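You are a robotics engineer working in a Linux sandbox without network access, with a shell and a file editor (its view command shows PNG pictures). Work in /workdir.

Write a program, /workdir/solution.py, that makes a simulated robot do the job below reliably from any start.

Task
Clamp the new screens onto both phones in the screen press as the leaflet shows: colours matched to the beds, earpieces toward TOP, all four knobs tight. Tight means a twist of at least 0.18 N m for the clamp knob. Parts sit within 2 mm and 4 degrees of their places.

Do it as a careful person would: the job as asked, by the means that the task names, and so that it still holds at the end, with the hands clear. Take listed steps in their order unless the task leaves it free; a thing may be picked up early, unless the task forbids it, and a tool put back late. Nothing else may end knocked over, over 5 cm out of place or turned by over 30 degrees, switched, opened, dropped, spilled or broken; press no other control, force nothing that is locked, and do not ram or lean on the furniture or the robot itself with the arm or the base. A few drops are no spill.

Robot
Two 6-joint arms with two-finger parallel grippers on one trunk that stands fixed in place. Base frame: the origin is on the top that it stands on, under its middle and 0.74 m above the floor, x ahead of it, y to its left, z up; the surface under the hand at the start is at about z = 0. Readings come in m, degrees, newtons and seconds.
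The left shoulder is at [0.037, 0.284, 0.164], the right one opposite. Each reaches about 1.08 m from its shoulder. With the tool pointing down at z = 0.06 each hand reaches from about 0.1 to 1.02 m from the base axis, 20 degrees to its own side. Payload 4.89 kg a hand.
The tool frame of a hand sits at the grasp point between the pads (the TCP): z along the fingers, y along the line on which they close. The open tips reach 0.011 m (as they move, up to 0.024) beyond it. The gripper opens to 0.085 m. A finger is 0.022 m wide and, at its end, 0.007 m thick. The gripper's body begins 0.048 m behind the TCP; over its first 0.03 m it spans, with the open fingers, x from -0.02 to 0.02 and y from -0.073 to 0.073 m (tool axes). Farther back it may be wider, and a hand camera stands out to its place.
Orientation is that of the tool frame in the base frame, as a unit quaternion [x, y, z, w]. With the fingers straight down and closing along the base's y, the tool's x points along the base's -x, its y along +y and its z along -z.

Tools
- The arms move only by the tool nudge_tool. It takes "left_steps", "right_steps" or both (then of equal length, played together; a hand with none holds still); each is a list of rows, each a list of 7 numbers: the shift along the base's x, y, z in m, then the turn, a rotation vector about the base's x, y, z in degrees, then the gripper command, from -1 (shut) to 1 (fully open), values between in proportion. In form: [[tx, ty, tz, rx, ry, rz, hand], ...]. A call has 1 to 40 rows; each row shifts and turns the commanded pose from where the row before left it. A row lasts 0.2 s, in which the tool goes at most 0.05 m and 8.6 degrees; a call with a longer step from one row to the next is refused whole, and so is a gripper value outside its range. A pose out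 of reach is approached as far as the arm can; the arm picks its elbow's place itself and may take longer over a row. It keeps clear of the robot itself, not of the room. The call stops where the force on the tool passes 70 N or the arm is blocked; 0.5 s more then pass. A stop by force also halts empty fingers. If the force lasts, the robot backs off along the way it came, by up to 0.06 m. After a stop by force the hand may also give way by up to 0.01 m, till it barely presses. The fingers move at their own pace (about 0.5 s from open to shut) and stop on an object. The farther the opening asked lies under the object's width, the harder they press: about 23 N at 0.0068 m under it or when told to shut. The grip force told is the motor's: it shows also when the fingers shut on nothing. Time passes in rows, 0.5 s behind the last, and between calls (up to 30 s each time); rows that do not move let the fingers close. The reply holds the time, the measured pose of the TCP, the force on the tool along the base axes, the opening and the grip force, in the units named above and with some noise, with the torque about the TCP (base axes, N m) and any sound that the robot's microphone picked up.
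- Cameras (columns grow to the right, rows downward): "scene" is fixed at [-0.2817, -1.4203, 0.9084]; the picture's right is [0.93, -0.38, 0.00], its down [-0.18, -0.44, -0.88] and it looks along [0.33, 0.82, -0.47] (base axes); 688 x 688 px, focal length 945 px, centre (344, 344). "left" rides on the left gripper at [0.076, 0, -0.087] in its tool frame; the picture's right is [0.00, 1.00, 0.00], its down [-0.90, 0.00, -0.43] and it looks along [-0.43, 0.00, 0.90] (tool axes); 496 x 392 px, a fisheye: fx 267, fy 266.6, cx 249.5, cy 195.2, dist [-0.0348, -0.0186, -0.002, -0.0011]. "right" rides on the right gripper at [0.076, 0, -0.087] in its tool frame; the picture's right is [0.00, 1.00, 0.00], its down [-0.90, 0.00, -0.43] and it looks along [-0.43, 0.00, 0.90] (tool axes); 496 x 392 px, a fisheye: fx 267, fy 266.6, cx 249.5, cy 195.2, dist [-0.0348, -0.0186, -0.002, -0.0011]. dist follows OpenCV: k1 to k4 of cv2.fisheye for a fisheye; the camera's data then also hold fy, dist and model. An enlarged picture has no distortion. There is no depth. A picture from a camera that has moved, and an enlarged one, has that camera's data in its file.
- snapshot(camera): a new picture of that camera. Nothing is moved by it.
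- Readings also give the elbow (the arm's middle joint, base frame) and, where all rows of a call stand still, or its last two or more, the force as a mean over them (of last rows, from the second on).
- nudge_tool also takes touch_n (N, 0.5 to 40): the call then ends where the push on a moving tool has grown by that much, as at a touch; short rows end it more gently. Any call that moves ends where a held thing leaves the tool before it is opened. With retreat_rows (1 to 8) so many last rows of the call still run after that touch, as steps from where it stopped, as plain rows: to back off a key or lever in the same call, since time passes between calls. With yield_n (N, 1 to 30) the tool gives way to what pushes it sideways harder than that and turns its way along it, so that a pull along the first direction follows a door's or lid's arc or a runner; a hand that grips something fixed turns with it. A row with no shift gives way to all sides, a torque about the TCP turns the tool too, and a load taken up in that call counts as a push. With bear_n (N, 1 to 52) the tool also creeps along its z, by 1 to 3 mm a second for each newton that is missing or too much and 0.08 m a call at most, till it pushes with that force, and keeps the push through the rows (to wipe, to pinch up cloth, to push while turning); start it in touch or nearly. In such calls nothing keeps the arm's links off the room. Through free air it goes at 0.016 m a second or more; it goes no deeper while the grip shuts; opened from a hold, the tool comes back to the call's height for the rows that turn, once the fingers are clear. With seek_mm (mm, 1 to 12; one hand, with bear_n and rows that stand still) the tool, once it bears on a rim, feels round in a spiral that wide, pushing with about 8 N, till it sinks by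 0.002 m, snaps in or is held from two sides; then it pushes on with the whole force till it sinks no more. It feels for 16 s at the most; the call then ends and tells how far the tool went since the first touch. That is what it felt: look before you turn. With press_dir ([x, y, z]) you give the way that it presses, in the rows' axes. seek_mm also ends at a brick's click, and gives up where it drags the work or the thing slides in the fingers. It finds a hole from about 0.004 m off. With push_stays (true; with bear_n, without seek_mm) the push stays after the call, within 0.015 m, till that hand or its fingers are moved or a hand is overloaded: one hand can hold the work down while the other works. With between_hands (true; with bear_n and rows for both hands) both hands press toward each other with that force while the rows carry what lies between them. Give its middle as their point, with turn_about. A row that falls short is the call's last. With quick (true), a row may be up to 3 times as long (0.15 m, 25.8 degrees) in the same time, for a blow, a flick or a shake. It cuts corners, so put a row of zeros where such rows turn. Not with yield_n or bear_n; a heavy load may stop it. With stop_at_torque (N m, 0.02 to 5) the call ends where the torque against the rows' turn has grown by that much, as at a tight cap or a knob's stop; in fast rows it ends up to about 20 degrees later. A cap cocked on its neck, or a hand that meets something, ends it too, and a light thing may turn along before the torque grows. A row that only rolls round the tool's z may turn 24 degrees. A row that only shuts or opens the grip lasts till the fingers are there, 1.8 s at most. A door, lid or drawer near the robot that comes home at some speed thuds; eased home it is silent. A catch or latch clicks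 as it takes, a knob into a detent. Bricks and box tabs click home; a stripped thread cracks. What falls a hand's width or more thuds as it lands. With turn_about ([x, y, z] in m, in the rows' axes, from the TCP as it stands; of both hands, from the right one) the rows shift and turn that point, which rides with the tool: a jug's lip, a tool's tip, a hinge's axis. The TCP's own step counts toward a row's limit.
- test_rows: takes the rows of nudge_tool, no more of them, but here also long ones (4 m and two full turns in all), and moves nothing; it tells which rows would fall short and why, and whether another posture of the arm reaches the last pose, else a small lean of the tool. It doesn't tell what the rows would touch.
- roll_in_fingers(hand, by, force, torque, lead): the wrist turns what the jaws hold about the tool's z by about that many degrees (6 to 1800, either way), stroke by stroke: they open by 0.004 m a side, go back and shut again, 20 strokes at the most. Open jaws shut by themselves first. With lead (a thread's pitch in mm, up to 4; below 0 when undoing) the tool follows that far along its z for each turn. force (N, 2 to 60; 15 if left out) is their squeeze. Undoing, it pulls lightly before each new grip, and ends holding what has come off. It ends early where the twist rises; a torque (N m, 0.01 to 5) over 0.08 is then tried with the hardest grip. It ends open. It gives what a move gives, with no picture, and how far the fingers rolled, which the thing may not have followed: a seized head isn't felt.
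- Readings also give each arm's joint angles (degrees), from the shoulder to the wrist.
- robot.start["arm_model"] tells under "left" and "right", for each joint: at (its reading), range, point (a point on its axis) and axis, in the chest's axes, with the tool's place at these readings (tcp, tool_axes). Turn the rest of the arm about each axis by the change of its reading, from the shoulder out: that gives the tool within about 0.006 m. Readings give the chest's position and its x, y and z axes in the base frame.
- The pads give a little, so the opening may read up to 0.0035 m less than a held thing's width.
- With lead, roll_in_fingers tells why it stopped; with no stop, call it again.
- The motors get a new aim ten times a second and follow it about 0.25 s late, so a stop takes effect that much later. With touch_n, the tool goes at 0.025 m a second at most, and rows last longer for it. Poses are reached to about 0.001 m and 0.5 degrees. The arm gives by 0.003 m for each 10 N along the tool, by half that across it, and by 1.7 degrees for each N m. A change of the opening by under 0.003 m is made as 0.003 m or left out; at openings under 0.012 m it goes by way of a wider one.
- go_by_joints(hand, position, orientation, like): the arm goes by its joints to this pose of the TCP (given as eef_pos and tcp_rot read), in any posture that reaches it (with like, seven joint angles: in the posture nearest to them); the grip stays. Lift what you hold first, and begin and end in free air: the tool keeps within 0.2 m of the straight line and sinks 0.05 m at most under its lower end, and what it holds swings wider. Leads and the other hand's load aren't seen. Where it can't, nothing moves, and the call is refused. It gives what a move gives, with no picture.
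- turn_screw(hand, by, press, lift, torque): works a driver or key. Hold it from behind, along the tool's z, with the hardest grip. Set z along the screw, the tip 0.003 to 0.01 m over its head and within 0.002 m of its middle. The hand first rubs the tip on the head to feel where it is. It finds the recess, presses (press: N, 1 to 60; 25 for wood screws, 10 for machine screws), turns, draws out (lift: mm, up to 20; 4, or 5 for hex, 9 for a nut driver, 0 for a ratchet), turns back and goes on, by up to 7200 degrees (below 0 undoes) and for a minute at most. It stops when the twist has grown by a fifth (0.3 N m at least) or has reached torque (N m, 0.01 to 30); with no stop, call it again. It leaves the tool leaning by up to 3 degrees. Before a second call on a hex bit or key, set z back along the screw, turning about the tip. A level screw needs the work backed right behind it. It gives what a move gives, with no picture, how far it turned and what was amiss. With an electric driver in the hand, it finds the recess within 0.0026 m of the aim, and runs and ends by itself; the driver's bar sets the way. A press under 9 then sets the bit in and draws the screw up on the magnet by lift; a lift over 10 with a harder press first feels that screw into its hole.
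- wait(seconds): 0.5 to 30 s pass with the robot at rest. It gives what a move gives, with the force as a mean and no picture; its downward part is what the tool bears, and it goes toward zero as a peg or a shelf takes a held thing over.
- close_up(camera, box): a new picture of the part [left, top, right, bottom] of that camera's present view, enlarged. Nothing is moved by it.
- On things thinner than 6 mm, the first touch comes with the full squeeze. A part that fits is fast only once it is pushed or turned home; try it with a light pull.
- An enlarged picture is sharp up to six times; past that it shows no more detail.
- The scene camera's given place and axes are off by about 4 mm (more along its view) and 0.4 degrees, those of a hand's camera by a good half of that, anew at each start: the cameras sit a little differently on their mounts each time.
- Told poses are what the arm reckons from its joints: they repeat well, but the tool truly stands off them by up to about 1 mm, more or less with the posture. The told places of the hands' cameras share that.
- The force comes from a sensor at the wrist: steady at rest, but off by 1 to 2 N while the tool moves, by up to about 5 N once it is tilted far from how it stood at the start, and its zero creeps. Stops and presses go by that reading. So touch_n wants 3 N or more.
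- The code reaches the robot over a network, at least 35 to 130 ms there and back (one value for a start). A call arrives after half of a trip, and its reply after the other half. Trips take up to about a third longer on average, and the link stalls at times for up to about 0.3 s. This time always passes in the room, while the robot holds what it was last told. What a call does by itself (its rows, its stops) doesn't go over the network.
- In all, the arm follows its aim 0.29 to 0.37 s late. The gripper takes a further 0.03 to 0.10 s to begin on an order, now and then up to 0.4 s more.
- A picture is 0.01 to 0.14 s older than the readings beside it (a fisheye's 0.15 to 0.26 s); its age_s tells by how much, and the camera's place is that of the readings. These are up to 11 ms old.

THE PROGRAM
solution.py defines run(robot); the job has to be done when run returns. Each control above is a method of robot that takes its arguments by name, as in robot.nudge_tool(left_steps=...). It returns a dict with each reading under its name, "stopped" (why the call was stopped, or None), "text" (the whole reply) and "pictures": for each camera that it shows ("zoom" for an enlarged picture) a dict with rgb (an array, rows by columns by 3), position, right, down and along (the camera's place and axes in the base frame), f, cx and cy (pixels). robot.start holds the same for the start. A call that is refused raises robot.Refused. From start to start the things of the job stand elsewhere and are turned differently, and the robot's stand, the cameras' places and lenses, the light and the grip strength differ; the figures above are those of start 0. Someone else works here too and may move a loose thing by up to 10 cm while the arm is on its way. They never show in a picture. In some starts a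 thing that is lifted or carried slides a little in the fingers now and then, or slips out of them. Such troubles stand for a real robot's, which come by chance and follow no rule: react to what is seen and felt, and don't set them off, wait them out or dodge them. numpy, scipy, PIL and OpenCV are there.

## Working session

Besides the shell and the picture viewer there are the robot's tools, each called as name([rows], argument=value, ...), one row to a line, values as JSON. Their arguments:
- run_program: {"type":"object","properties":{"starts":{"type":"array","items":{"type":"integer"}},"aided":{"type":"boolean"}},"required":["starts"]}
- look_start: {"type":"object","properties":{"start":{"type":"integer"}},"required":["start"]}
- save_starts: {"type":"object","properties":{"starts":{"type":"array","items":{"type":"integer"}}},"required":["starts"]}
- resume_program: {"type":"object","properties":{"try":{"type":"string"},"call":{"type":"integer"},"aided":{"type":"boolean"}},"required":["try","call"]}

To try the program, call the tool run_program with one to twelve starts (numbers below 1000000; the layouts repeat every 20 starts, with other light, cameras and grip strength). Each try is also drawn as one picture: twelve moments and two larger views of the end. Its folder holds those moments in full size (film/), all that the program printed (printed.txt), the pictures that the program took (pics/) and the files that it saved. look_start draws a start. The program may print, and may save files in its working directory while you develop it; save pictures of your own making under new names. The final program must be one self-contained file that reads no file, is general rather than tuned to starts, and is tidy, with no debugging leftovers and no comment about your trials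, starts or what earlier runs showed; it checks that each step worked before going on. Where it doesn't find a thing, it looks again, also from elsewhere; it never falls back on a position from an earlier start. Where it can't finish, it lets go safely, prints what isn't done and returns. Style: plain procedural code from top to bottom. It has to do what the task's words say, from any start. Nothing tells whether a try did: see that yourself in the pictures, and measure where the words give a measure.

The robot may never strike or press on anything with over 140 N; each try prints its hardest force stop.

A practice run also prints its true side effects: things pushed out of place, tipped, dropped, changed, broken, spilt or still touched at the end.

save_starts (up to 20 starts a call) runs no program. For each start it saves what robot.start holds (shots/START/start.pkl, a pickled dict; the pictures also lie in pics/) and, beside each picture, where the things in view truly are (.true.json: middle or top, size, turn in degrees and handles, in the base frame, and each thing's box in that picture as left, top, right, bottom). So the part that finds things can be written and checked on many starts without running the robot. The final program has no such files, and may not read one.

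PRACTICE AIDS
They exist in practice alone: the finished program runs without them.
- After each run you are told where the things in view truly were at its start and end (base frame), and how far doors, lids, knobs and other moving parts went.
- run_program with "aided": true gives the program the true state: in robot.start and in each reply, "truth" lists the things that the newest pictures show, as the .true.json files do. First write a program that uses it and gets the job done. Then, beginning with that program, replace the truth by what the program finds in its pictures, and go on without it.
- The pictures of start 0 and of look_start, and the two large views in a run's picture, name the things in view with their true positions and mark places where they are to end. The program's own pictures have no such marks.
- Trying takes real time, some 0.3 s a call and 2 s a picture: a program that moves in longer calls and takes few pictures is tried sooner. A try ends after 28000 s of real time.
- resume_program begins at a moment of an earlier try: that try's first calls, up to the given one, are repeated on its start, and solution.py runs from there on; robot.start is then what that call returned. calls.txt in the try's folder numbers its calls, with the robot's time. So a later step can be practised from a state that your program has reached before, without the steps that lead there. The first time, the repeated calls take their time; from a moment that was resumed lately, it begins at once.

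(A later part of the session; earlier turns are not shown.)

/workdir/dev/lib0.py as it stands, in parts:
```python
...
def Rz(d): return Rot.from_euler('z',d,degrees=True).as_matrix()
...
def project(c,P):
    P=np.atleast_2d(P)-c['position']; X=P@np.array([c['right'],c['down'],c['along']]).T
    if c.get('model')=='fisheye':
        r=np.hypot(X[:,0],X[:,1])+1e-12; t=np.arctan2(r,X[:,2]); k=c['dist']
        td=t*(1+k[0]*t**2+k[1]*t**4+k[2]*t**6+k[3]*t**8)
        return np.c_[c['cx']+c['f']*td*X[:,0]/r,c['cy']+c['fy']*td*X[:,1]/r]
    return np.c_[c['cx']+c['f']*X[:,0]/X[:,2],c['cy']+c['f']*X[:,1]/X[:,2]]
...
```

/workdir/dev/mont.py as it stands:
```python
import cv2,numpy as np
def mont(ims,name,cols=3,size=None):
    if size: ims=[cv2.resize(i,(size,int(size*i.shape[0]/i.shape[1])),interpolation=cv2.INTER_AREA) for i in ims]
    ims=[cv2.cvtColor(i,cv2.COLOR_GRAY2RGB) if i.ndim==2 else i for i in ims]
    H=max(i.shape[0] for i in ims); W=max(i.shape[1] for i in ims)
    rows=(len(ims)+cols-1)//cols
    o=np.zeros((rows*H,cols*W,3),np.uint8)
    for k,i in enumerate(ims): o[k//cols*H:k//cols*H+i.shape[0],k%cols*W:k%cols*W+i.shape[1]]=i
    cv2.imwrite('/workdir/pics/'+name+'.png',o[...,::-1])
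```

View /workdir/pics/a.png

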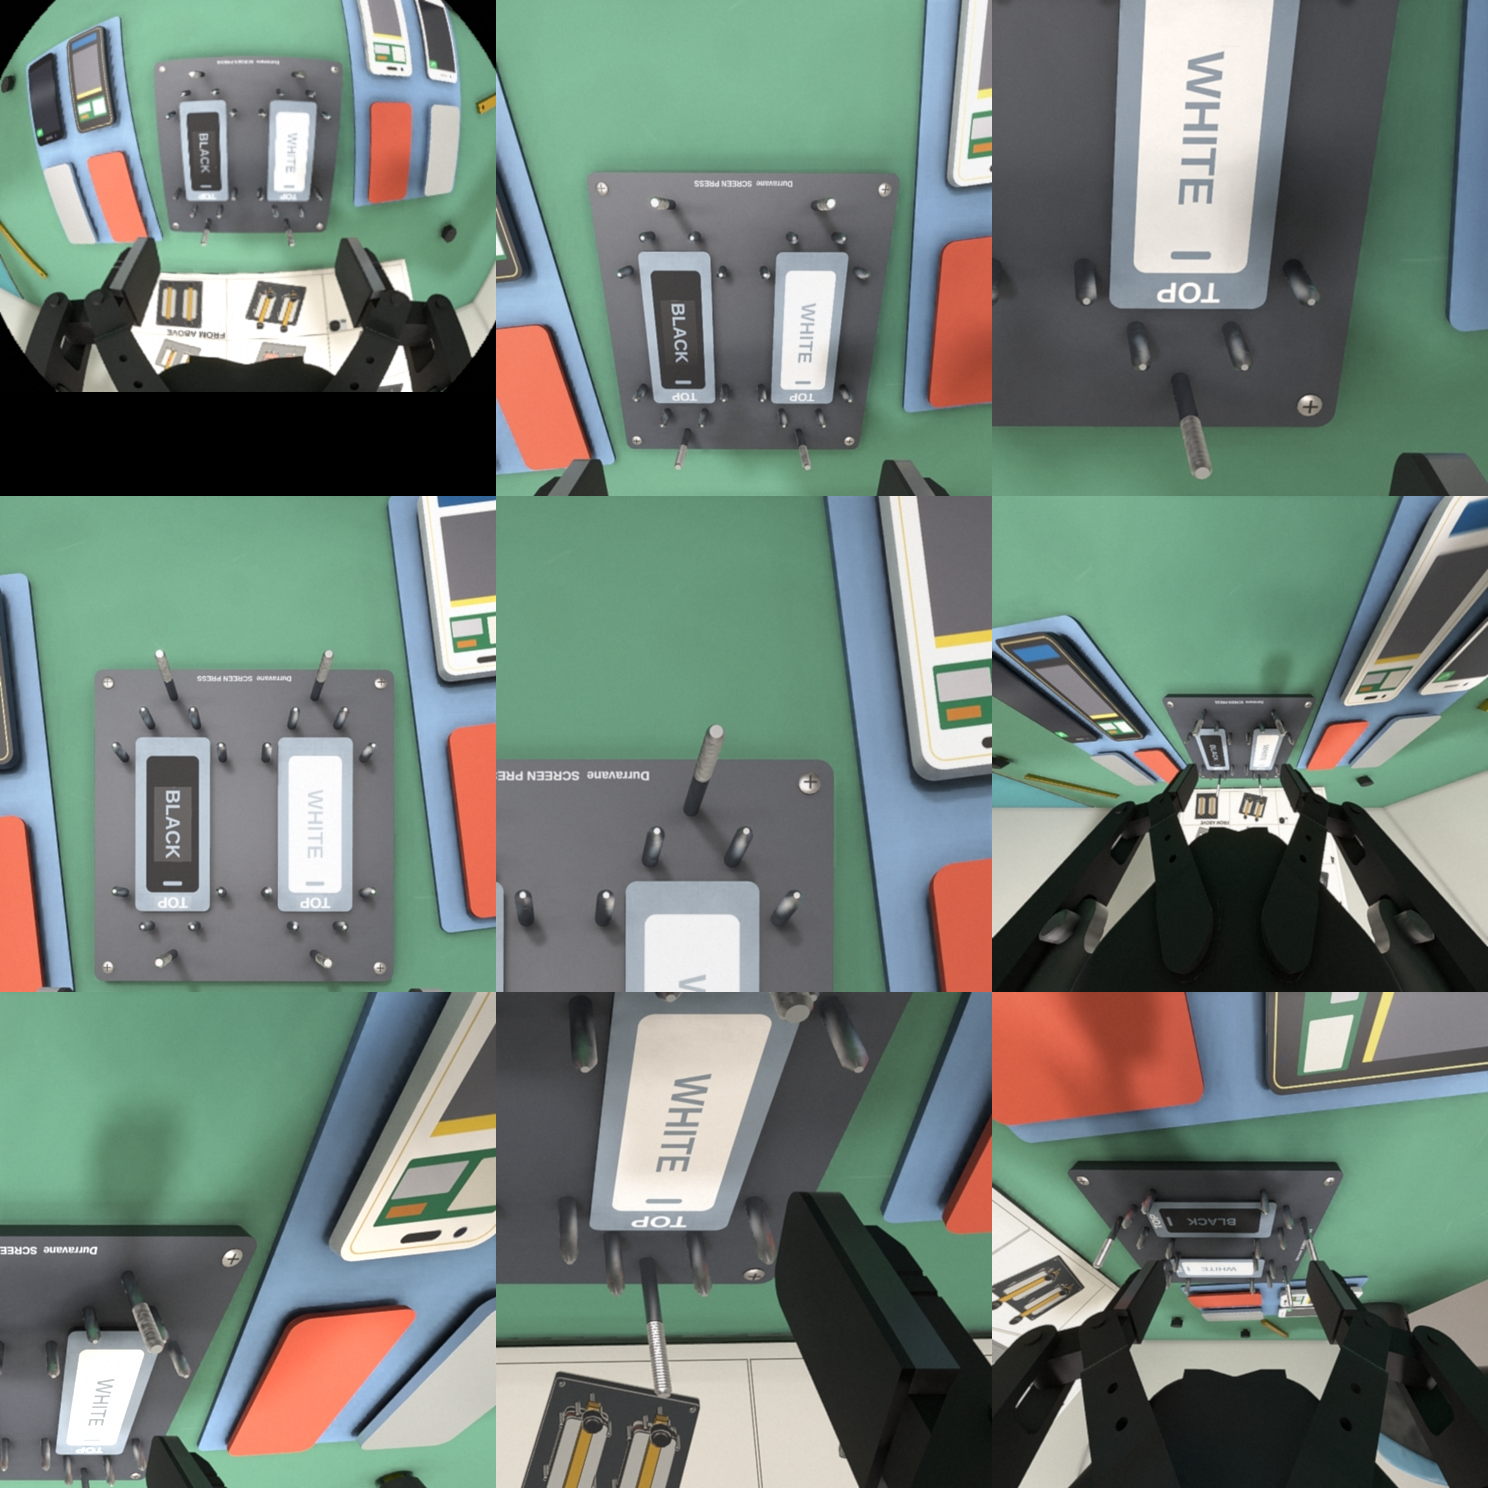

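```bash
cd /workdir/dev; cat > tri.py <<'EOF'
import pickle
from lib0 import *
from mont import *
from scipy.optimize import least_squares
L=pickle.load(open('../runs/004_start1/log.pkl','rb'))
def ray(c,uv):
    d=np.array([(uv[0]-c['cx'])/c['f'],(uv[1]-c['cy'])/c['f'],1])@np.array([c['right'],c['down'],c['along']]); return d/np.linalg.norm(d)
def tri(obs):
    A=np.zeros((3,3));b=np.zeros(3)
    for c,uv in obs:
        d=ray(c,uv);M=np.eye(3)-np.outer(d,d);A+=M;b+=M@c['position']
    return np.linalg.solve(A,b)
a=[(108,187),(380,187),(108,472),(380,472),(159,158),(329,158),(160,467),(328,467),(144,213),(194,213),(116,249),(222,249),(135,242),(210,242),(135,415),(210,415),(278,242),(353,415)]
b=[(106,188),(388,189),(141,441),(353,441),(160,203),(334,203),(182,467),(311,467),(147,238),(198,238),(122,274),(226,274),(142,252),(214,252),(160,403),(220,403),(279,252),(336,403)]
for u,v in zip(a,b):
    P=tri([(L[15],u),(L[1],v)]); print(u,np.round(P*1000,1),np.round(project(L[1],P)[0]-v,1))
mont([L[i]['rgb'] for i in (29,31,33,35,32,34)],'a')
EOF
python3 tri.py
```

```text
(108, 187) [275.9  43.9  10.6] [0.1 0. ]
(380, 187) [276.4 223.8  10.7] [-0.3  0. ]
(108, 472) [464.1  44.3  13.6] [ 0.2 -0. ]
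(380, 472) [464.2 223.2  13.2] [-0. -0.]
(159, 158) [285.5  87.8  61.7] [-0.7 -0. ]
(329, 158) [285.4 180.5  61.2] [ 0.4 -0. ]
(160, 467) [454.9  87.6  62.6] [ 0.5 -0. ]
(328, 467) [454.9 180.   62.4] [0.1 0. ]
(144, 213) [304.1  73.2  35.7] [0.4 0. ]
(194, 213) [304.1 103.9  35.4] [-0.3 -0. ]
(116, 249) [325.4  55.2  34.9] [1.4 0. ]
(222, 249) [325.4 120.6  34.2] [0. 0.]
(135, 242) [313.9  63.1  15. ] [-0.4 -0. ]
(210, 242) [313.9 111.8  14.8] [0. 0.]
(135, 415) [426.7  63.8  16.7] [-0.9  0.1]
(210, 415) [426.7 112.   16.5] [-0.3  0. ]
(278, 242) [313.9 155.8  14.6] [0.5 0. ]
(353, 415) [426.7 204.6  16.2] [0.1 0. ]
```

View /workdir/pics/a.png

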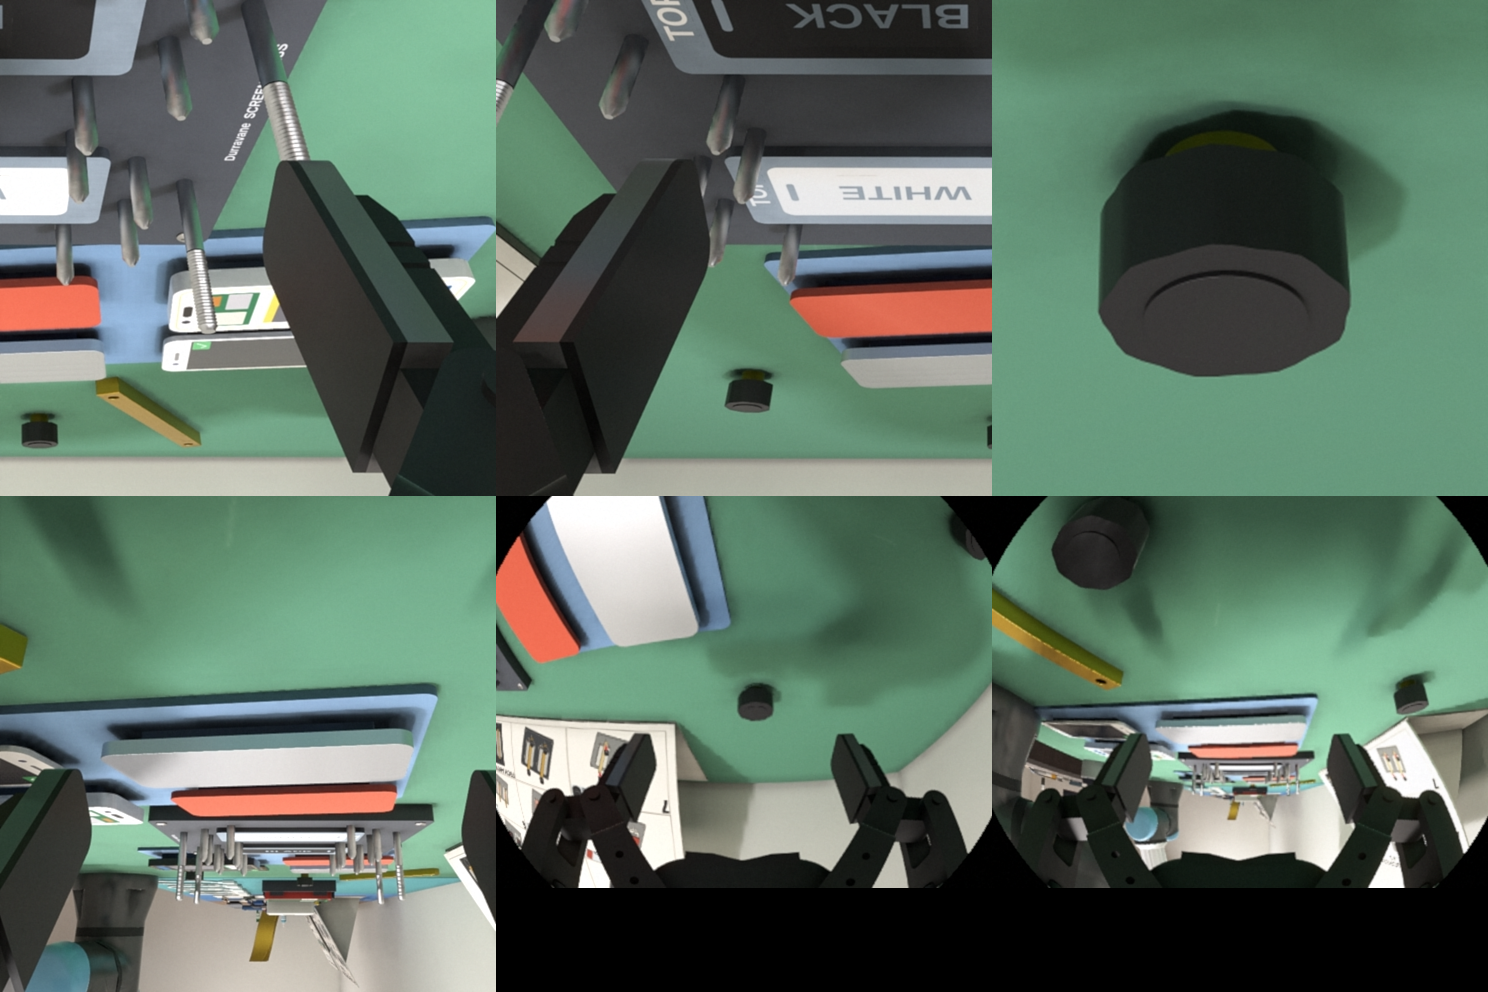

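```bash
cd /workdir/dev; cat > ortho.py <<'EOF'
import pickle
from lib0 import *
from mont import *
ims=[]
for i in range(20):
    s=pickle.load(open('../shots/%d/start.pkl'%i,'rb')); c=s['pictures']['scene']
    res=0.005
    xs=np.arange(1.0,-0.35,-res); ys=np.arange(1.05,-0.9,-res)
    X,Y=np.meshgrid(xs,ys,indexing='ij')
    uv=project(c,np.c_[X.ravel(),Y.ravel(),0*X.ravel()]).reshape(*X.shape,2).astype(np.float32)
    o=cv2.remap(c['rgb'],uv[...,0],uv[...,1],cv2.INTER_LINEAR)
    hsv=cv2.cvtColor(o,cv2.COLOR_RGB2HSV)
    g=(hsv[...,0]>45)&(hsv[...,0]<82)&(hsv[...,1]>55)&(hsv[...,2]>50)
    g=cv2.morphologyEx(g.astype(np.uint8),cv2.MORPH_OPEN,np.ones((5,5)))>0
    print(i,'x %.3f %.3f y %.3f %.3f'%(X[g].min(),X[g].max(),Y[g].min(),Y[g].max()), np.median(o[g],0))
    ims.append(o)
mont(ims,'a',cols=4)
EOF
python3 ortho.py
```

```text
0 x -0.055 0.730 y -0.480 0.695 [ 94. 137. 107.]
1 x -0.040 0.750 y -0.480 0.725 [ 84. 127. 101.]
2 x -0.050 0.745 y -0.570 0.645 [102. 155. 122.]
3 x -0.150 0.640 y -0.625 0.580 [ 90. 134. 108.]
4 x -0.100 0.685 y -0.515 0.640 [ 86. 132. 110.]
5 x -0.070 0.710 y -0.525 0.695 [ 87. 138. 118.]
6 x -0.045 0.740 y -0.460 0.680 [ 89. 137. 110.]
7 x -0.050 0.735 y -0.570 0.635 [116. 167. 137.]
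8 x -0.050 0.740 y -0.470 0.735 [ 87. 122.  93.]
9 x -0.095 0.695 y -0.635 0.555 [ 83. 125. 102.]
10 x -0.050 0.740 y -0.470 0.930 [ 93. 137. 106.]
11 x -0.050 0.745 y -0.475 0.740 [ 95. 149. 128.]
12 x -0.195 0.600 y -0.570 0.600 [100. 146. 116.]
13 x -0.045 0.745 y -0.470 0.745 [ 79. 121.  97.]
14 x -0.050 0.745 y -0.475 0.735 [ 88. 130. 101.]
15 x -0.045 0.745 y -0.475 0.715 [ 87. 124.  97.]
16 x -0.050 0.710 y -0.460 0.680 [ 88. 146. 128.]
17 x -0.040 0.745 y -0.465 0.745 [ 96. 148. 126.]
18 x -0.105 0.685 y -0.520 0.645 [ 76. 123. 100.]
19 x -0.045 0.750 y -0.675 0.540 [ 84. 119.  91.]
```

```bash
cd /workdir/dev; python3 -c "
import pickle
from lib0 import *
def bp(i,uv,z):
    c=pickle.load(open('../shots/%d/start.pkl'%i,'rb'))['pictures']['scene']
    d=np.array([(uv[0]-c['cx'])/c['f'],(uv[1]-c['cy'])/c['f'],1])@np.array([c['right'],c['down'],c['along']])
    return c['position']+d*(z-c['position'][2])/d[2]
print(bp(0,(5,548),-0.74),bp(0,(155,510),-0.74),bp(0,(93,273),0),bp(0,(393,230),0),bp(0,(686,448),0))
print(bp(14,(118,685),-0.74),bp(14,(178,480),-0.74),bp(14,(38,461),0))
print(bp(3,(5,500),-0.74),bp(3,(52,306),0),bp(3,(635,453),0))
for i in (0,1,3,12,19):
    c=pickle.load(open('../shots/%d/start.pkl'%i,'rb'))['pictures']
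    print({k:(v['f'],v['cx'],v['cy'],v['rgb'].shape,v.get('dist')) for k,v in c.items()})
"

```

```text
[-0.37264418  0.71283727 -0.74      ] [ 0.02724126  0.7215112  -0.74      ] [-0.05420351  0.70349754  0.        ] [0.72026915 0.68705207 0.        ] [ 7.54347243e-01 -4.14071068e-01 -1.11022302e-16]
[-0.65467331  0.70823509 -0.74      ] [-0.00156401  0.73369275 -0.74      ] [-0.0469186   0.73247689  0.        ]
[-0.44674261  0.78861395 -0.74      ] [-0.15276704  0.57665876  0.        ] [ 0.64061698 -0.62647789  0.        ]
{'scene': (945.1, 344.0, 344.0, (688, 688, 3), None), 'right': (267.0, 249.5, 195.2, (392, 496, 3), array([-0.0348, -0.0186, -0.002 , -0.0011])), 'left': (267.0, 249.5, 195.2, (392, 496, 3), array([-0.0348, -0.0186, -0.002 , -0.0011]))}
{'scene': (649.3, 344.0, 344.0, (688, 688, 3), None), 'right': (267.0, 249.5, 195.2, (392, 496, 3), array([-0.0348, -0.0186, -0.002 , -0.0011])), 'left': (267.0, 249.5, 195.2, (392, 496, 3), array([-0.0348, -0.0186, -0.002 , -0.0011]))}
{'scene': (551.5, 344.0, 344.0, (688, 688, 3), None), 'right': (267.0, 249.5, 195.2, (392, 496, 3), array([-0.0348, -0.0186, -0.002 , -0.0011])), 'left': (267.0, 249.5, 195.2, (392, 496, 3), array([-0.0348, -0.0186, -0.002 , -0.0011]))}
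{'scene': (682.0, 344.0, 344.0, (688, 688, 3), None), 'right': (267.0, 249.5, 195.2, (392, 496, 3), array([-0.0348, -0.0186, -0.002 , -0.0011])), 'left': (267.0, 249.5, 195.2, (392, 496, 3), array([-0.0348, -0.0186, -0.002 , -0.0011]))}
{'scene': (712.1, 344.0, 344.0, (688, 688, 3), None), 'right': (267.0, 249.5, 195.2, (392, 496, 3), array([-0.0348, -0.0186, -0.002 , -0.0011])), 'left': (267.0, 249.5, 195.2, (392, 496, 3), array([-0.0348, -0.0186, -0.002 , -0.0011]))}
```

View /workdir/shots/12/pics/000_scene.png

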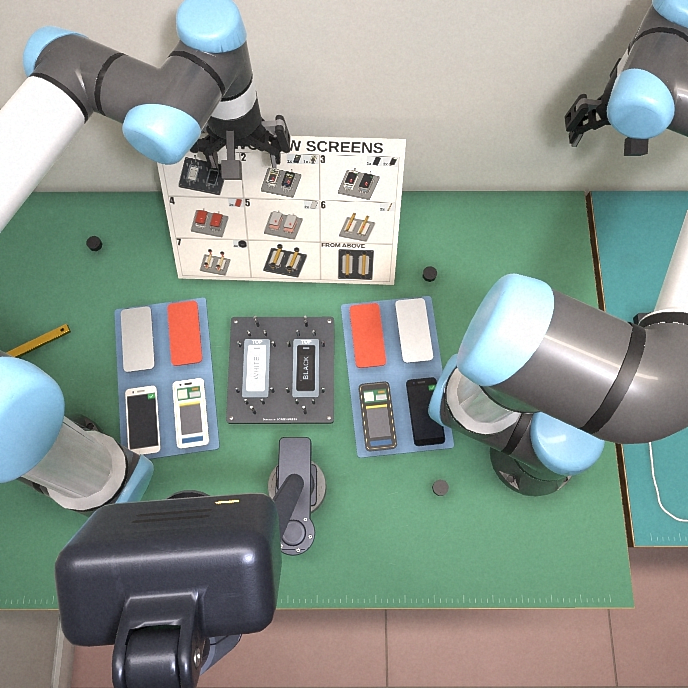

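```bash
cd /workdir/dev; python3 -c "
import pickle
from lib0 import *
from mont import *
ims=[]
for i in (2,3,7,9,12,19):
    c=pickle.load(open('../shots/%d/start.pkl'%i,'rb'))['pictures']['scene']
    im=c['rgb'].copy()
    for y,col in ((0.6,(255,0,0)),(0.7,(0,0,255)),(0.8,(255,0,255))):
        uv=project(c,[[x,y,-0.74] for x in np.linspace(-0.9,0.1,10)])
        cv2.polylines(im,[uv.astype(np.int32)],False,col,1)
    ims.append(im)
mont(ims,'a',cols=3,size=500)
"

```

```text
(no output)
```

View /workdir/pics/a.png

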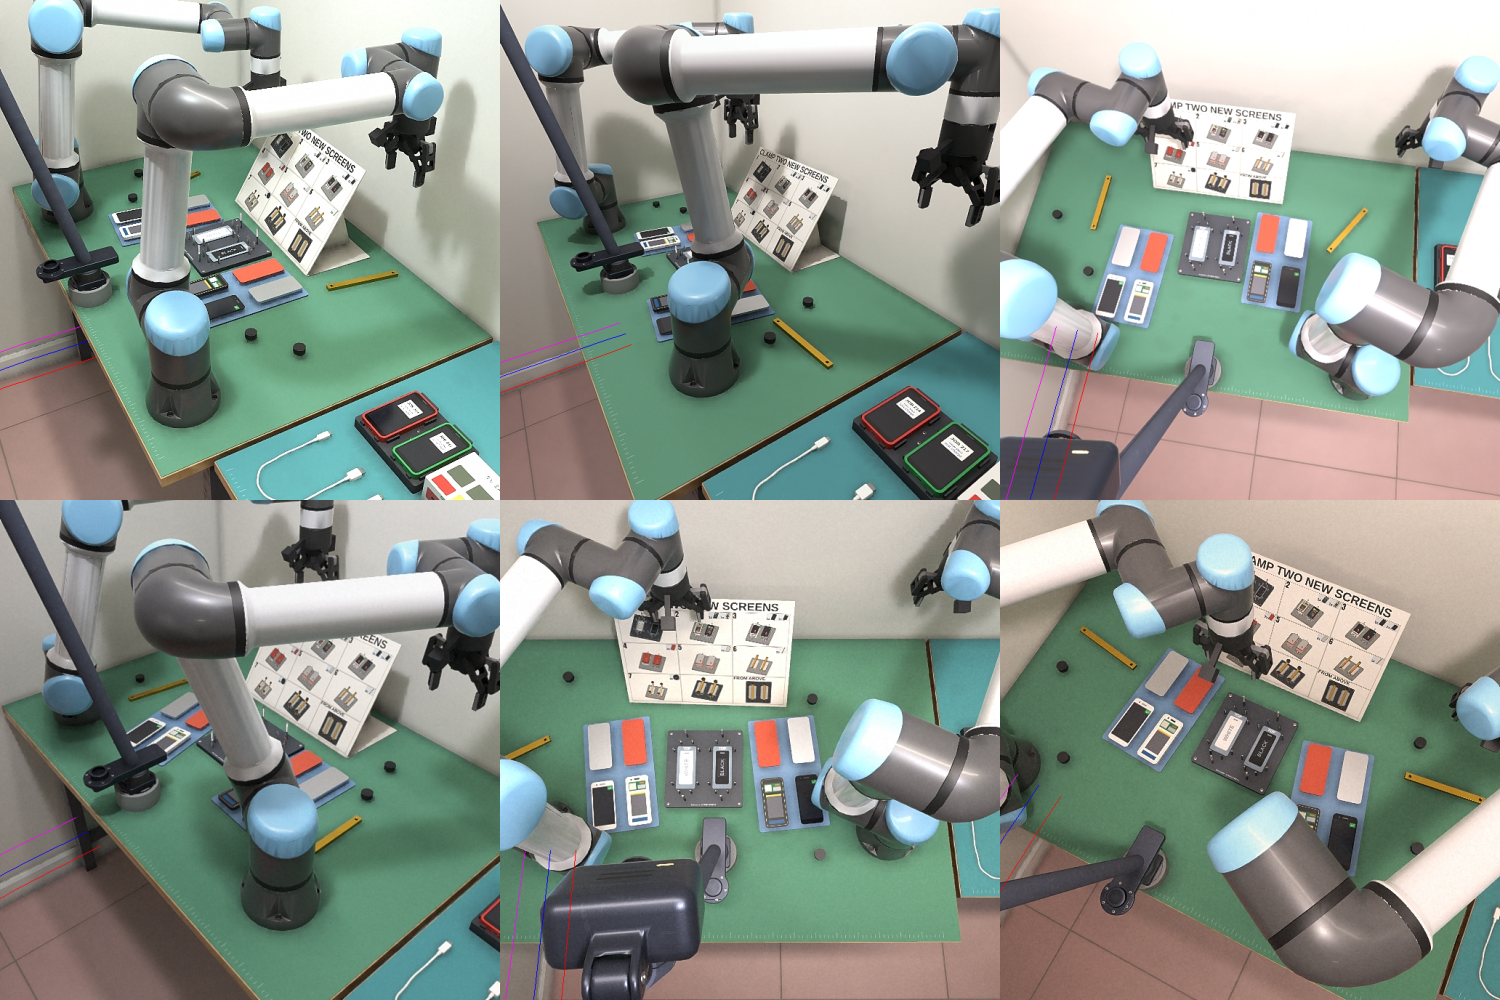

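```bash
cd /workdir/dev; cat > geo.py <<'EOF'
import pickle
from lib0 import *
from mont import *
from scipy.optimize import least_squares
L=pickle.load(open('../runs/004_start1/log.pkl','rb'))
def ortho(c,cen,sx,sy,z,res):
    xs=np.arange(sx/2,-sx/2,-res); ys=np.arange(sy/2,-sy/2,-res)
    X,Y=np.meshgrid(xs+cen[0],ys+cen[1],indexing='ij')
    uv=project(c,np.c_[X.ravel(),Y.ravel(),z+0*X.ravel()]).reshape(*X.shape,2).astype(np.float32)
    return cv2.remap(c['rgb'],uv[...,0],uv[...,1],cv2.INTER_CUBIC)
if __name__=='__main__':
    o=ortho(L[15],(0.3703,0.1338),0.22,0.22,0.016,0.00025)
    for k in range(0,880,40):
        o[k,::4]=(255,0,0); o[::4,k]=(255,0,0)
    o2=ortho(L[14],(0.3703,0.1338),0.22,0.22,0.016,0.00025)
    mont([o,o2],'a',cols=2)
EOF
python3 geo.py
```

```text
(no output)
```

View /workdir/pics/a.png

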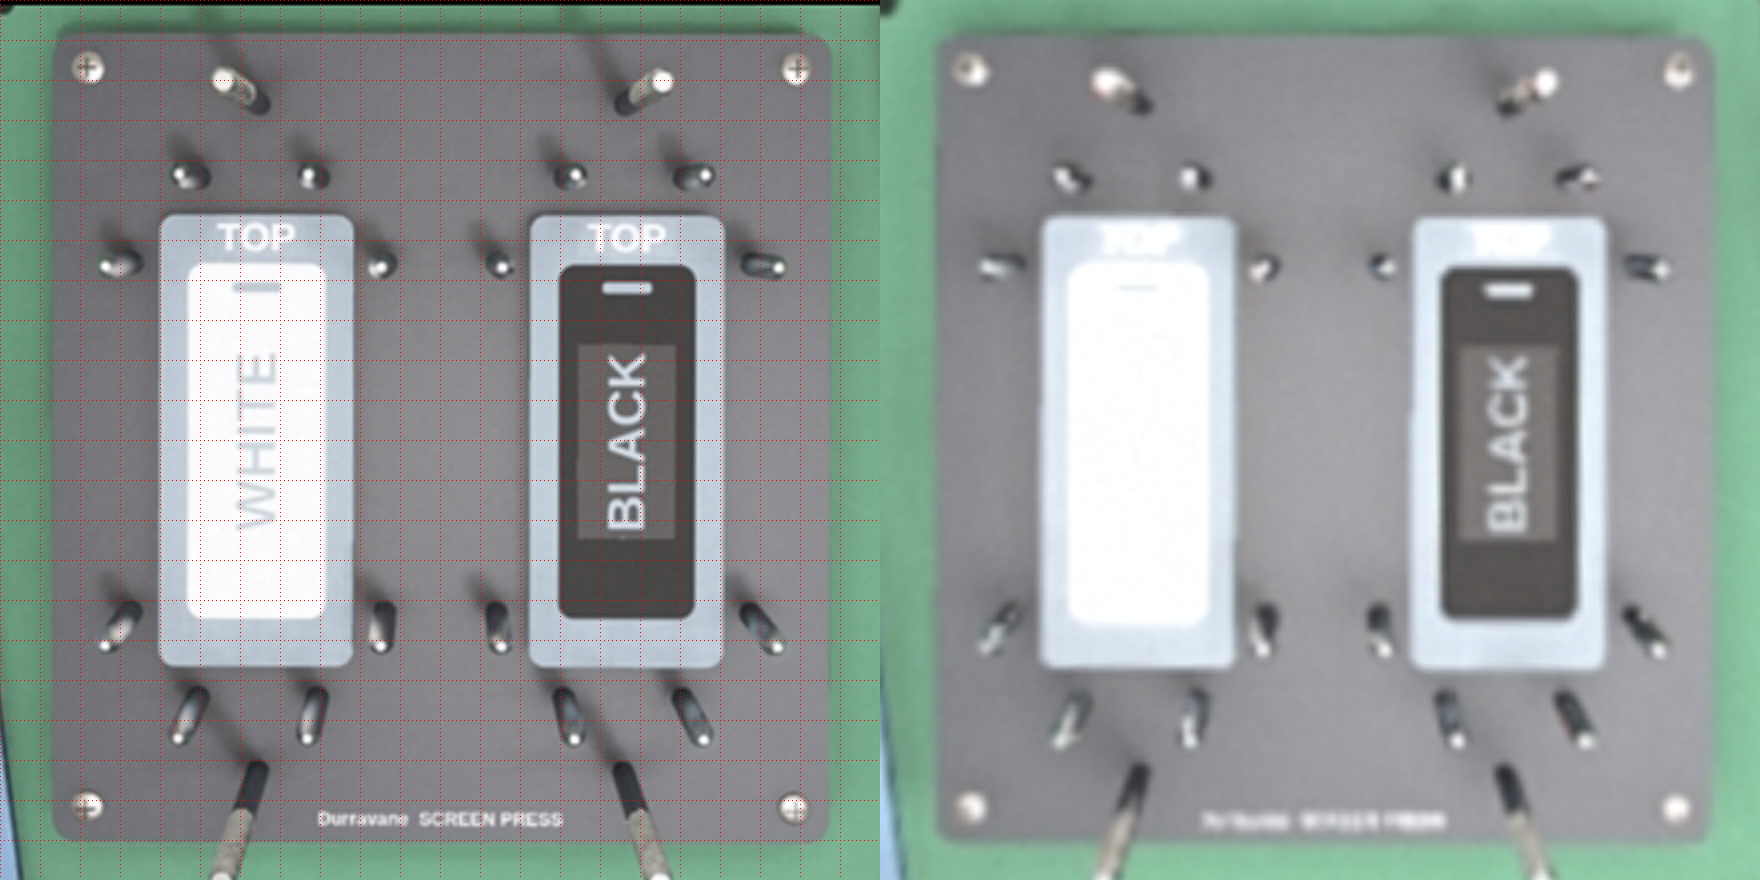

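```bash
cd /workdir/dev; cat > bundle.py <<'EOF'
import pickle,sys
from lib0 import *
from mont import *
from scipy.optimize import least_squares
L=pickle.load(open('../runs/004_start1/log.pkl','rb'))
V=[c for c in L[:32] if 'dist' not in c and c['f']>250]
def corr(c,d):
    A=np.array([c['right'],c['down'],c['along']]); A2=Rot.from_rotvec(d[3:6]).as_matrix().T@A
    return dict(c,position=c['position']+d[:3]@A,right=A2[0],down=A2[1],along=A2[2])
g0=dict(by=46.3,bl=56.5,bw=24.2,bz=16,ll=44,lw=17,lx=0,sx=85,sz=62,sr=2.3,cx=94,cy=90,cz=12.5,cr=4,ex=66,ey=15.4,px=45,py=32.5,pz=36,pr=1.0,sx0=0)
keys=list(g0)
def rect(cx,cy,l,w,z):
    t=np.linspace(-.85,.85,12);u=np.linspace(-.7,.7,6)
    P=[];N=[]
    for s in(-1,1):
        P+=[(cx+a*l,cy+s*w,z) for a in t];N+=[(0,s,0)]*12
        P+=[(cx+s*l,cy+a*w,z) for a in u];N+=[(s,0,0)]*6
    return P,N
def disc(cx,cy,r,z,n=10):
    a=np.arange(n)*2*np.pi/n
    return [(cx+r*np.cos(t),cy+r*np.sin(t),z) for t in a],[(np.cos(t),np.sin(t),0) for t in a]
def model(g):
    P=[];N=[];K=[];SG=[]
    def add(pn,k,sg=1): P.extend(pn[0]);N.extend(pn[1]);K.extend([k]*len(pn[0]));SG.extend([sg]*len(pn[0]))
    for s in(-1,1):
        y=s*g['by']
        add(rect(0,y,g['bl'],g['bw'],g['bz']),0); add(rect(g['lx'],y,g['ll'],g['lw'],g['bz']),1,s)
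        for e in(-1,1):
            add(disc(g['sx0']+e*g['sx'],y,g['sr'],g['sz']),2); add(disc(e*g['cx'],s*g['cy'],g['cr'],g['cz']),3)
            for f in(-1,1):
                add(disc(e*g['ex'],y+f*g['ey'],g['pr'],g['pz'],6),4); add(disc(e*g['px'],y+f*g['py'],g['pr'],g['pz'],6),4)
    return np.array(P)/1000,np.array(N,float),np.array(K),np.array(SG)
def unpack(x):
    g=dict(zip(keys,x[10:10+len(keys)])); P,N,K,SG=model(g); R=Rz(x[9])
    return P@R.T+x[6:9]/1000,N@R.T,K,SG,np.r_[x[:3]/1000,np.radians(x[3:6])]
x=np.r_[np.zeros(6),370.3,133.8,0,0,[g0[k] for k in keys],np.zeros(3*len(V))]
ng=10+len(keys)
for reach in (0.004,0.003,0.0015,0.001,0.0008):
    P,N,K,SG,d=unpack(x); obs=[]
    for i,c0 in enumerate(V):
        c=corr(c0,d); uv=project(c,P); n=(project(c,P+1e-4*N)-uv)/1e-4
        T=np.cross([0,0,1],N); t=project(c,P+1e-4*T)-uv; m=np.c_[t[:,1],-t[:,0]]; m/=np.linalg.norm(m,axis=1)[:,None]
        k=np.linspace(-reach,reach,61); S_=uv[:,None]+n[:,None]*k[None,:,None]
        gray=cv2.GaussianBlur(c['rgb'].astype(np.float32).mean(2),(0,0),0.7)
        pr=cv2.remap(gray,S_[...,0].astype(np.float32),S_[...,1].astype(np.float32),cv2.INTER_CUBIC)
        from scipy.ndimage import gaussian_filter1d
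        gr=-gaussian_filter1d(pr,2,axis=1,order=1,mode='nearest')*SG[:,None]
        b=gr.argmax(1); st=gr.max(1)/(k[1]-k[0])/np.linalg.norm(n,axis=1)
        ok=(st>10)&(b>2)&(b<58)&(uv.min(1)>8)&(uv.max(1)<488)
        if reach>0.002: ok&=K<2
        obs.append((ok,(uv+n*k[b][:,None])[ok],m[ok]))
    def res(x,parts=False):
        P,N,K,SG,d=unpack(x); r=[]
        for c0,(ok,u,m) in zip(V,obs): r.append(((project(corr(c0,d),P[ok])-u)*m).sum(1))
        if parts: return r
        return np.r_[np.concatenate(r),(x[10:ng]-[g0[k] for k in keys])*0.05,x[8]*10,x[:3]*0.05]
    x[:ng]=least_squares(lambda y:res(np.r_[y,x[ng:]]),x[:ng],loss='cauchy',f_scale=0.5).x
print('he',x[:6].round(2),'press',x[6:10].round(2)); print({k:round(float(v),2) for k,v in zip(keys,x[10:])})
print([(round(float(np.median(abs(r))),2),len(r)) for r in res(x,True)])
EOF
python3 bundle.py
```

```text
he [ 1.02 -1.15  2.66  0.11  0.03 -0.07] press [ 3.6889e+02  1.3476e+02 -0.0000e+00 -9.0000e-02]
{'by': 45.92, 'bl': 56.0, 'bw': 24.05, 'bz': 15.83, 'll': 43.96, 'lw': 17.02, 'lx': -0.09, 'sx': 83.89, 'sz': 61.81, 'sr': 2.01, 'cx': 92.75, 'cy': 88.79, 'cz': 12.66, 'cr': 3.75, 'ex': 65.39, 'ey': 14.99, 'px': 43.93, 'py': 31.95, 'pz': 35.31, 'pr': 1.07, 'sx0': 0.03}
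[(0.25, 319), (0.33, 90), (0.33, 86), (0.3, 100), (0.58, 98), (0.31, 313), (0.31, 314), (0.26, 318), (0.24, 320), (0.25, 318), (0.3, 80), (0.23, 73), (0.21, 113), (0.22, 109), (0.29, 129), (0.35, 129), (0.34, 118), (0.34, 124), (0.42, 100), (0.51, 79), (0.31, 154), (0.42, 105)]
```

```bash
cd /workdir; cat > dev/core.py <<'EOF'
import cv2
import numpy as np
from scipy.ndimage import gaussian_filter1d
from scipy.optimize import least_squares
from scipy.spatial.transform import Rotation

HANDS = ("left", "right")
SIDE = {"left": 1, "right": -1}
OTHER = {"left": "right", "right": "left"}
WRIST_BACK, WRIST_ASIDE = 0.242, 0.134
FULL_OPEN = 0.085
BED_Y, BED_Z, STUD_X, STUD_TOP = 0.046, 0.016, 0.084, 0.062
NOW = {}

def wrap(a): return (a + 180) % 360 - 180
def frame(x=0.0, y=0.0, z=0.0, yaw=0.0, pitch=0.0, roll=0.0):
    pose = np.eye(4)
    pose[:3, :3] = Rotation.from_euler("ZYX", [yaw, pitch, roll], degrees=True).as_matrix()
    pose[:3, 3] = x, y, z
    return pose
DOWN = np.diag([-1.0, 1.0, -1.0, 1.0])
def small(v):
    pose = np.eye(4)
    pose[:3, :3] = Rotation.from_rotvec(v[3:6], degrees=True).as_matrix()
    pose[:3, 3] = np.asarray(v[:3]) / 1000
    return pose
def apply(pose, points): return np.asarray(points) @ pose[:3, :3].T + pose[:3, 3]
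def angles(pose): return Rotation.from_matrix(pose[:3, :3]).as_euler("ZYX", degrees=True)
def raised(pose, dz): return frame(z=dz) @ pose
inv = np.linalg.inv

def note(reply):
    NOW.update({k: v for k, v in reply.items() if k.startswith(HANDS) or k in ('truth','clock')})
    return reply
def tool(hand):
    pose = np.eye(4)
    pose[:3, :3] = Rotation.from_quat(NOW[hand + "_tcp_rot"]).as_matrix()
    pose[:3, 3] = NOW[hand + "_eef_pos"]
    return pose
def rows_through(hand, poses, step, turn=8.0):
    rows, last = [], tool(hand)
    for pose in poses:
        shift = pose[:3, 3] - last[:3, 3]
        spin = Rotation.from_matrix(pose[:3, :3] @ last[:3, :3].T).as_rotvec(degrees=True)
        n = int(max(1, np.ceil(np.linalg.norm(shift) / step), np.ceil(np.linalg.norm(spin) / turn)))
        rows += [[*map(float, shift / n), *map(float, spin / n), NOW["grip"][hand]]] * n
        last = pose
    return rows
def still(hand, n): return [[0, 0, 0, 0, 0, 0, NOW["grip"][hand]]] * n
def play(robot, hand, rows, **options):
    for i in range(0, len(rows), 40):
        reply = note(robot.nudge_tool(**{hand + "_steps": rows[i:i + 40]}, **options))
        if reply["stopped"]:
            print('STOPPED', reply['stopped'])
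            break
    return reply
def move(robot, hand, poses, step=0.04):
    return play(robot, hand, rows_through(hand, poses, step) + still(hand, 2))
def gap(a, b):
    d = inv(a) @ b
    return np.linalg.norm(d[:3, 3]), np.degrees(Rotation.from_matrix(d[:3, :3]).magnitude())
def set_grip(robot, hand, opening):
    NOW["grip"][hand] = float(np.clip(2 * opening / FULL_OPEN - 1, -1, 1))
    return play(robot, hand, still(hand, 3))

def to_polar(hand, pose):
    wrist = pose[:3, 3] - WRIST_BACK * pose[:3, 2]
    dx, dy = wrist[:2] - NOW["base"][hand]
    out = np.sqrt(max(dx * dx + dy * dy - WRIST_ASIDE ** 2, 0))
    swing = np.degrees(np.arctan2(dy, dx) + SIDE[hand] * np.arctan2(WRIST_ASIDE, out))
    yaw, pitch, roll = angles(pose @ DOWN)
    return np.array([swing, out, wrist[2], wrap(yaw - swing), pitch, roll])
def from_polar(hand, polar):
    swing, out, height, twist, pitch, roll = polar
    wrist = apply(frame(*NOW["base"][hand], 0, swing), [out, -SIDE[hand] * WRIST_ASIDE, height])
    return frame(*wrist, swing + twist, pitch, roll) @ DOWN @ frame(z=WRIST_BACK)
def arc(hand, start, end, step=0.04):
    a, b = to_polar(hand, start), to_polar(hand, end)
    d = np.abs(b - a)
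    length = np.linalg.norm([np.radians(d[0]) * (max(a[1], b[1]) + 0.05), d[1], d[2]])
    n = int(max(1, np.ceil(length / step), np.ceil(np.linalg.norm([abs(b[0] + b[3] - a[0] - a[3]), d[4], d[5]]) / 7.5)))
    return [from_polar(hand, a + (b - a) * k / n) for k in range(1, n)] + [end]
def parked(hand): return from_polar(hand, [-60 * SIDE[hand], 0.27, 0.94, 0, 0, 0])
def ready(hand): return from_polar(hand, [-35 * SIDE[hand], 0.36, 0.56, 0, 0, 0])
def park(robot, hand):
    here = tool(hand)
    up = raised(here, max(0, 0.15 - here[2, 3]))
    move(robot, hand, [up] + arc(hand, up, ready(hand)) + arc(hand, ready(hand), parked(hand)), 0.05)
def use(robot, hand):
    if NOW["active"] == hand: return
    if NOW["active"]: park(robot, NOW["active"])
    move(robot, hand, arc(hand, tool(hand), ready(hand)), 0.05)
    NOW["active"] = hand
def travel(robot, hand, goal, height=0.12, step=0.04):
    here = tool(hand)
    a = raised(here, max(0, height - here[2, 3])); b = raised(goal, max(0, height - goal[2, 3]))
    return move(robot, hand, [a] + arc(hand, a, b, step) + [goal], 0.05)

def camera_pose(picture):
    pose = np.eye(4)
    pose[:3, :3] = Rotation.from_matrix(np.c_[picture["right"], picture["down"], picture["along"]]).as_matrix()
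    pose[:3, 3] = picture["position"]
    return pose
def project(view, points):
    local = apply(inv(view["pose"]), points)
    x, y, z = local[..., 0], local[..., 1], local[..., 2]
    if "dist" in view:
        r = np.hypot(x, y) + 1e-12
        t = np.minimum(np.arctan2(r, z), 1.4)
        scale = t * np.polyval([*view["dist"][::-1], 1], t * t) / r
    else:
        scale = 1 / np.maximum(z, 1e-6)
    return np.stack([view["cx"] + view["f"] * scale * x, view["cy"] + view.get("fy", view["f"]) * scale * y], -1)
LOG = []
def as_view(hand, picture, tag=''):
    told = camera_pose(picture)
    v = dict(picture, told=told, pose=told @ NOW["mount_fix"][hand], hand=hand, tool=tool(hand), tag=tag, truth=NOW.get('truth'), clock=NOW.get('clock'), width=NOW[hand+'_grip_width'])
    LOG.append(v)
    return v
def snapshot(robot, hand, tag=''):
    return as_view(hand, note(robot.snapshot(camera=hand))["pictures"][hand], tag)
def close_up(robot, hand, points, tag=''):
    lens = dict(NOW["lens"][hand], pose=tool(hand) @ NOW["mount"][hand])
    uv = project(lens, points)
    height, width = lens["rgb"].shape[:2]
    lo = np.clip(uv.min(0) - 6, 0, [width - 40, height - 40]); hi = np.clip(uv.max(0) + 6, lo + 30, [width, height])
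    return as_view(hand, note(robot.close_up(camera=hand, box=[int(v) for v in (*lo, *hi)]))["pictures"]["zoom"], tag)
def sample(image, uv):
    return cv2.remap(image, uv[..., 0].astype(np.float32), uv[..., 1].astype(np.float32), cv2.INTER_LINEAR)

def rectangle(x, y, z, length, width, corner, spacing=0.003):
    rows = []
    for s in (-1, 1):
        rows += [(x + t, y + s * width / 2, z, 0, s, 0) for t in np.linspace(-1, 1, int((length - 2*corner) / spacing) + 2) * (length / 2 - corner)]
        rows += [(x + s * length / 2, y + t, z, s, 0, 0) for t in np.linspace(-1, 1, int((width - 2*corner) / spacing * 2) + 2) * (width / 2 - corner)]
    return np.array(rows, float)
def circle(x, y, z, radius, n=24):
    return np.array([(x + radius * np.cos(a), y + radius * np.sin(a), z, np.cos(a), np.sin(a), 0) for a in np.arange(n) * 2 * np.pi / n])

def find_edges(view, pose, outline, reach):
    """Per outline point: whether an edge lies within reach, its pixel, its normal in the picture (1/m)."""
    points, normals = apply(pose, outline[:, :3]), outline[:, 3:6] @ pose[:3, :3].T
    uv = project(view, points)
    across = (project(view, points + 1e-4 * normals) - uv) / 1e-4
    along = project(view, points + 1e-4 * np.cross(pose[:3, 2], normals)) - uv
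    normal = np.c_[along[:, 1], -along[:, 0]] / np.linalg.norm(along, axis=1)[:, None]
    scale = np.abs((across * normal).sum(1))
    offsets = np.arange(-reach - 0.001, reach + 0.00101, 0.00005)
    image = cv2.GaussianBlur(view["rgb"].astype(np.float32), (0, 0), 0.7)
    profile = sample(image, uv[:, None] + across[:, None] * offsets[:, None])
    slope = np.linalg.norm(gaussian_filter1d(profile, 4, axis=1, order=1), axis=2)[:, 20:-20]
    offsets = offsets[20:-20]
    best = (slope * (1 - 0.5 * (offsets / reach) ** 2)).argmax(1)
    for _ in range(6):
        i = np.arange(len(best)); 
        best = best + (slope[i, np.minimum(best + 1, len(offsets) - 1)] > slope[i, best]) - (slope[i, np.maximum(best - 1, 0)] > slope[i, best])
    strength = slope[np.arange(len(best)), best] / 0.00005 / scale
    inside = (uv > 4).all(1) & (uv < np.array(image.shape[1::-1]) - 5).all(1)
    good = inside & (strength > 4) & (best > 0) & (best < len(offsets) - 1)
    return good, uv + across * offsets[best][:, None], normal / scale[:, None]

def press_outline():
    return np.vstack([rectangle(0, s * BED_Y, BED_Z, *size, 0.006, 0.005) for s in (-1, 1) for size in ((0.112, 0.048), (0.088, 0.034))])
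def calibrate(views, press):
    outline = press_outline()
    x = np.zeros(10)
    def state(x): return press @ small([*x[6:9], 0, 0, x[9]]), [dict(v, pose=v["told"] @ small(x[:6])) for v in views]
    for reach in (0.005, 0.003, 0.0015, 0.001):
        pose, seen = state(x)
        edges = [find_edges(v, pose, outline, reach) for v in seen]
        def misfit(x):
            pose, seen = state(x)
            return [1000 * ((project(v, apply(pose, outline[:, :3])) - uv) * n).sum(1)[good] for v, (good, uv, n) in zip(seen, edges)]
        prior = np.array([2, 2, 2, 0.3, 0.3, 0.3, 50, 50, 0.1, 20])
        x = least_squares(lambda x: np.r_[np.concatenate(misfit(x)), 0.2 * x / prior], x, loss="cauchy", f_scale=reach * 200).x
    print('calib', x.round(2), [(round(float(np.median(abs(r))), 2), len(r)) for r in misfit(x)])
    return small(x[:6]), state(x)[0]
def corners(pose, length, width, z=0.0):
    return apply(pose, [(a * length / 2, b * width / 2, z) for a in (-1, 0, 1) for b in (-1, 0, 1)])
def measure_press(robot, hand, press):
    views = []
    swing = to_polar(hand, press @ DOWN)[0]
    for twist, back, z, tilt in ((0, 0, 0.26, 0), (-150, 0, 0.14, 0), (-75, 0, 0.14, 0), (75, 0, 0.14, 0), (150, 0, 0.14, 0), (None, -0.07, 0.14, 25), (None, 0, 0.14, 0)):
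        yaw = angles(press)[0] if twist is None else swing + twist
        travel(robot, hand, frame(*press[:2, 3], z, yaw) @ frame(-back, pitch=tilt) @ DOWN)
        views.append(close_up(robot, hand, corners(press, 0.125, 0.15, BED_Z), 'calib'))
    NOW["mount_fix"][hand], NOW["press"][hand] = calibrate(views, press)
def begin(robot):
    NOW.clear()
    note(robot.start)
    NOW.update(grip={h: 1.0 for h in HANDS}, active=None, press={}, mount_fix={h: np.eye(4) for h in HANDS},
               base={h: np.array(robot.start["arm_model"][h]["point"][0][:2]) for h in HANDS},
               lens={h: robot.start["pictures"][h] for h in HANDS},
               mount={h: inv(tool(h)) @ camera_pose(robot.start["pictures"][h]) for h in HANDS})
    for h in HANDS:
        here = tool(h); up = raised(here, 0.42 - here[2, 3])
        move(robot, h, [up] + arc(h, up, parked(h)), 0.05)
import pickle
def dump(): pickle.dump((LOG, {k: v for k, v in NOW.items()}), open('log.pkl', 'wb'))
def err(hand, goal): 
    t = tool(hand); return ((t[:3, 3] - goal[:3, 3]) * 1000).round(2), Rotation.from_matrix(t[:3,:3] @ goal[:3,:3].T).as_rotvec(degrees=True).round(2)
EOF
cat dev/core.py > solution.py; cat >> solution.py <<'EOF'
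def run(robot):
    begin(robot)
    for h in HANDS: print(h, err(h,parked(h)), NOW[h+'_joint angles'], NOW[h+'_elbow']); snapshot(robot,h,'park')
    press=frame(0.369,0.135,0)
    for h in HANDS:
        use(robot,h); print(h,NOW[h+'_joint angles'])
        measure_press(robot,h,press)
        for yaw in (0,90,-90):
            g=frame(0.33,SIDE[h]*0.3,0.42,yaw)@DOWN
            travel(robot,h,g); print(err(h,g),NOW[h+'_joint angles'],NOW[h+'_elbow']); snapshot(robot,h,'lookout')
    h='right'
    g=frame(0.209,0.283,0.1,7)@DOWN
    travel(robot,h,g); print(err(h,g))
    for k in range(3):
        r=move(robot,h,[g]); print('again',err(h,g))
    for k in range(3):
        r=note(robot.wait(seconds=1)); print('wait',err(h,g),r['right_ft_force'])
    for d in (0.0002,0.0002,0.0002,-0.0002,-0.0002,-0.0002):
        play(robot,h,[[d,d,0,0,0,0,1]]+still(h,2)); print('small',err(h,g))
    for tgt in ((0.209,0.283,7),(0.198,0.37,7),(0.198,0.37,187),(0.352,0.391,7)):
        g=frame(tgt[0],tgt[1],0.03,tgt[2])@DOWN
        rows=rows_through(h,arc(h,tool(h),raised(g,0.07),0.1)+[g],0.2,30)
        print(tgt,len(rows),robot.test_rows(right_steps=rows)['text'])
    dump()
EOF
```

```text
(no output)
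```

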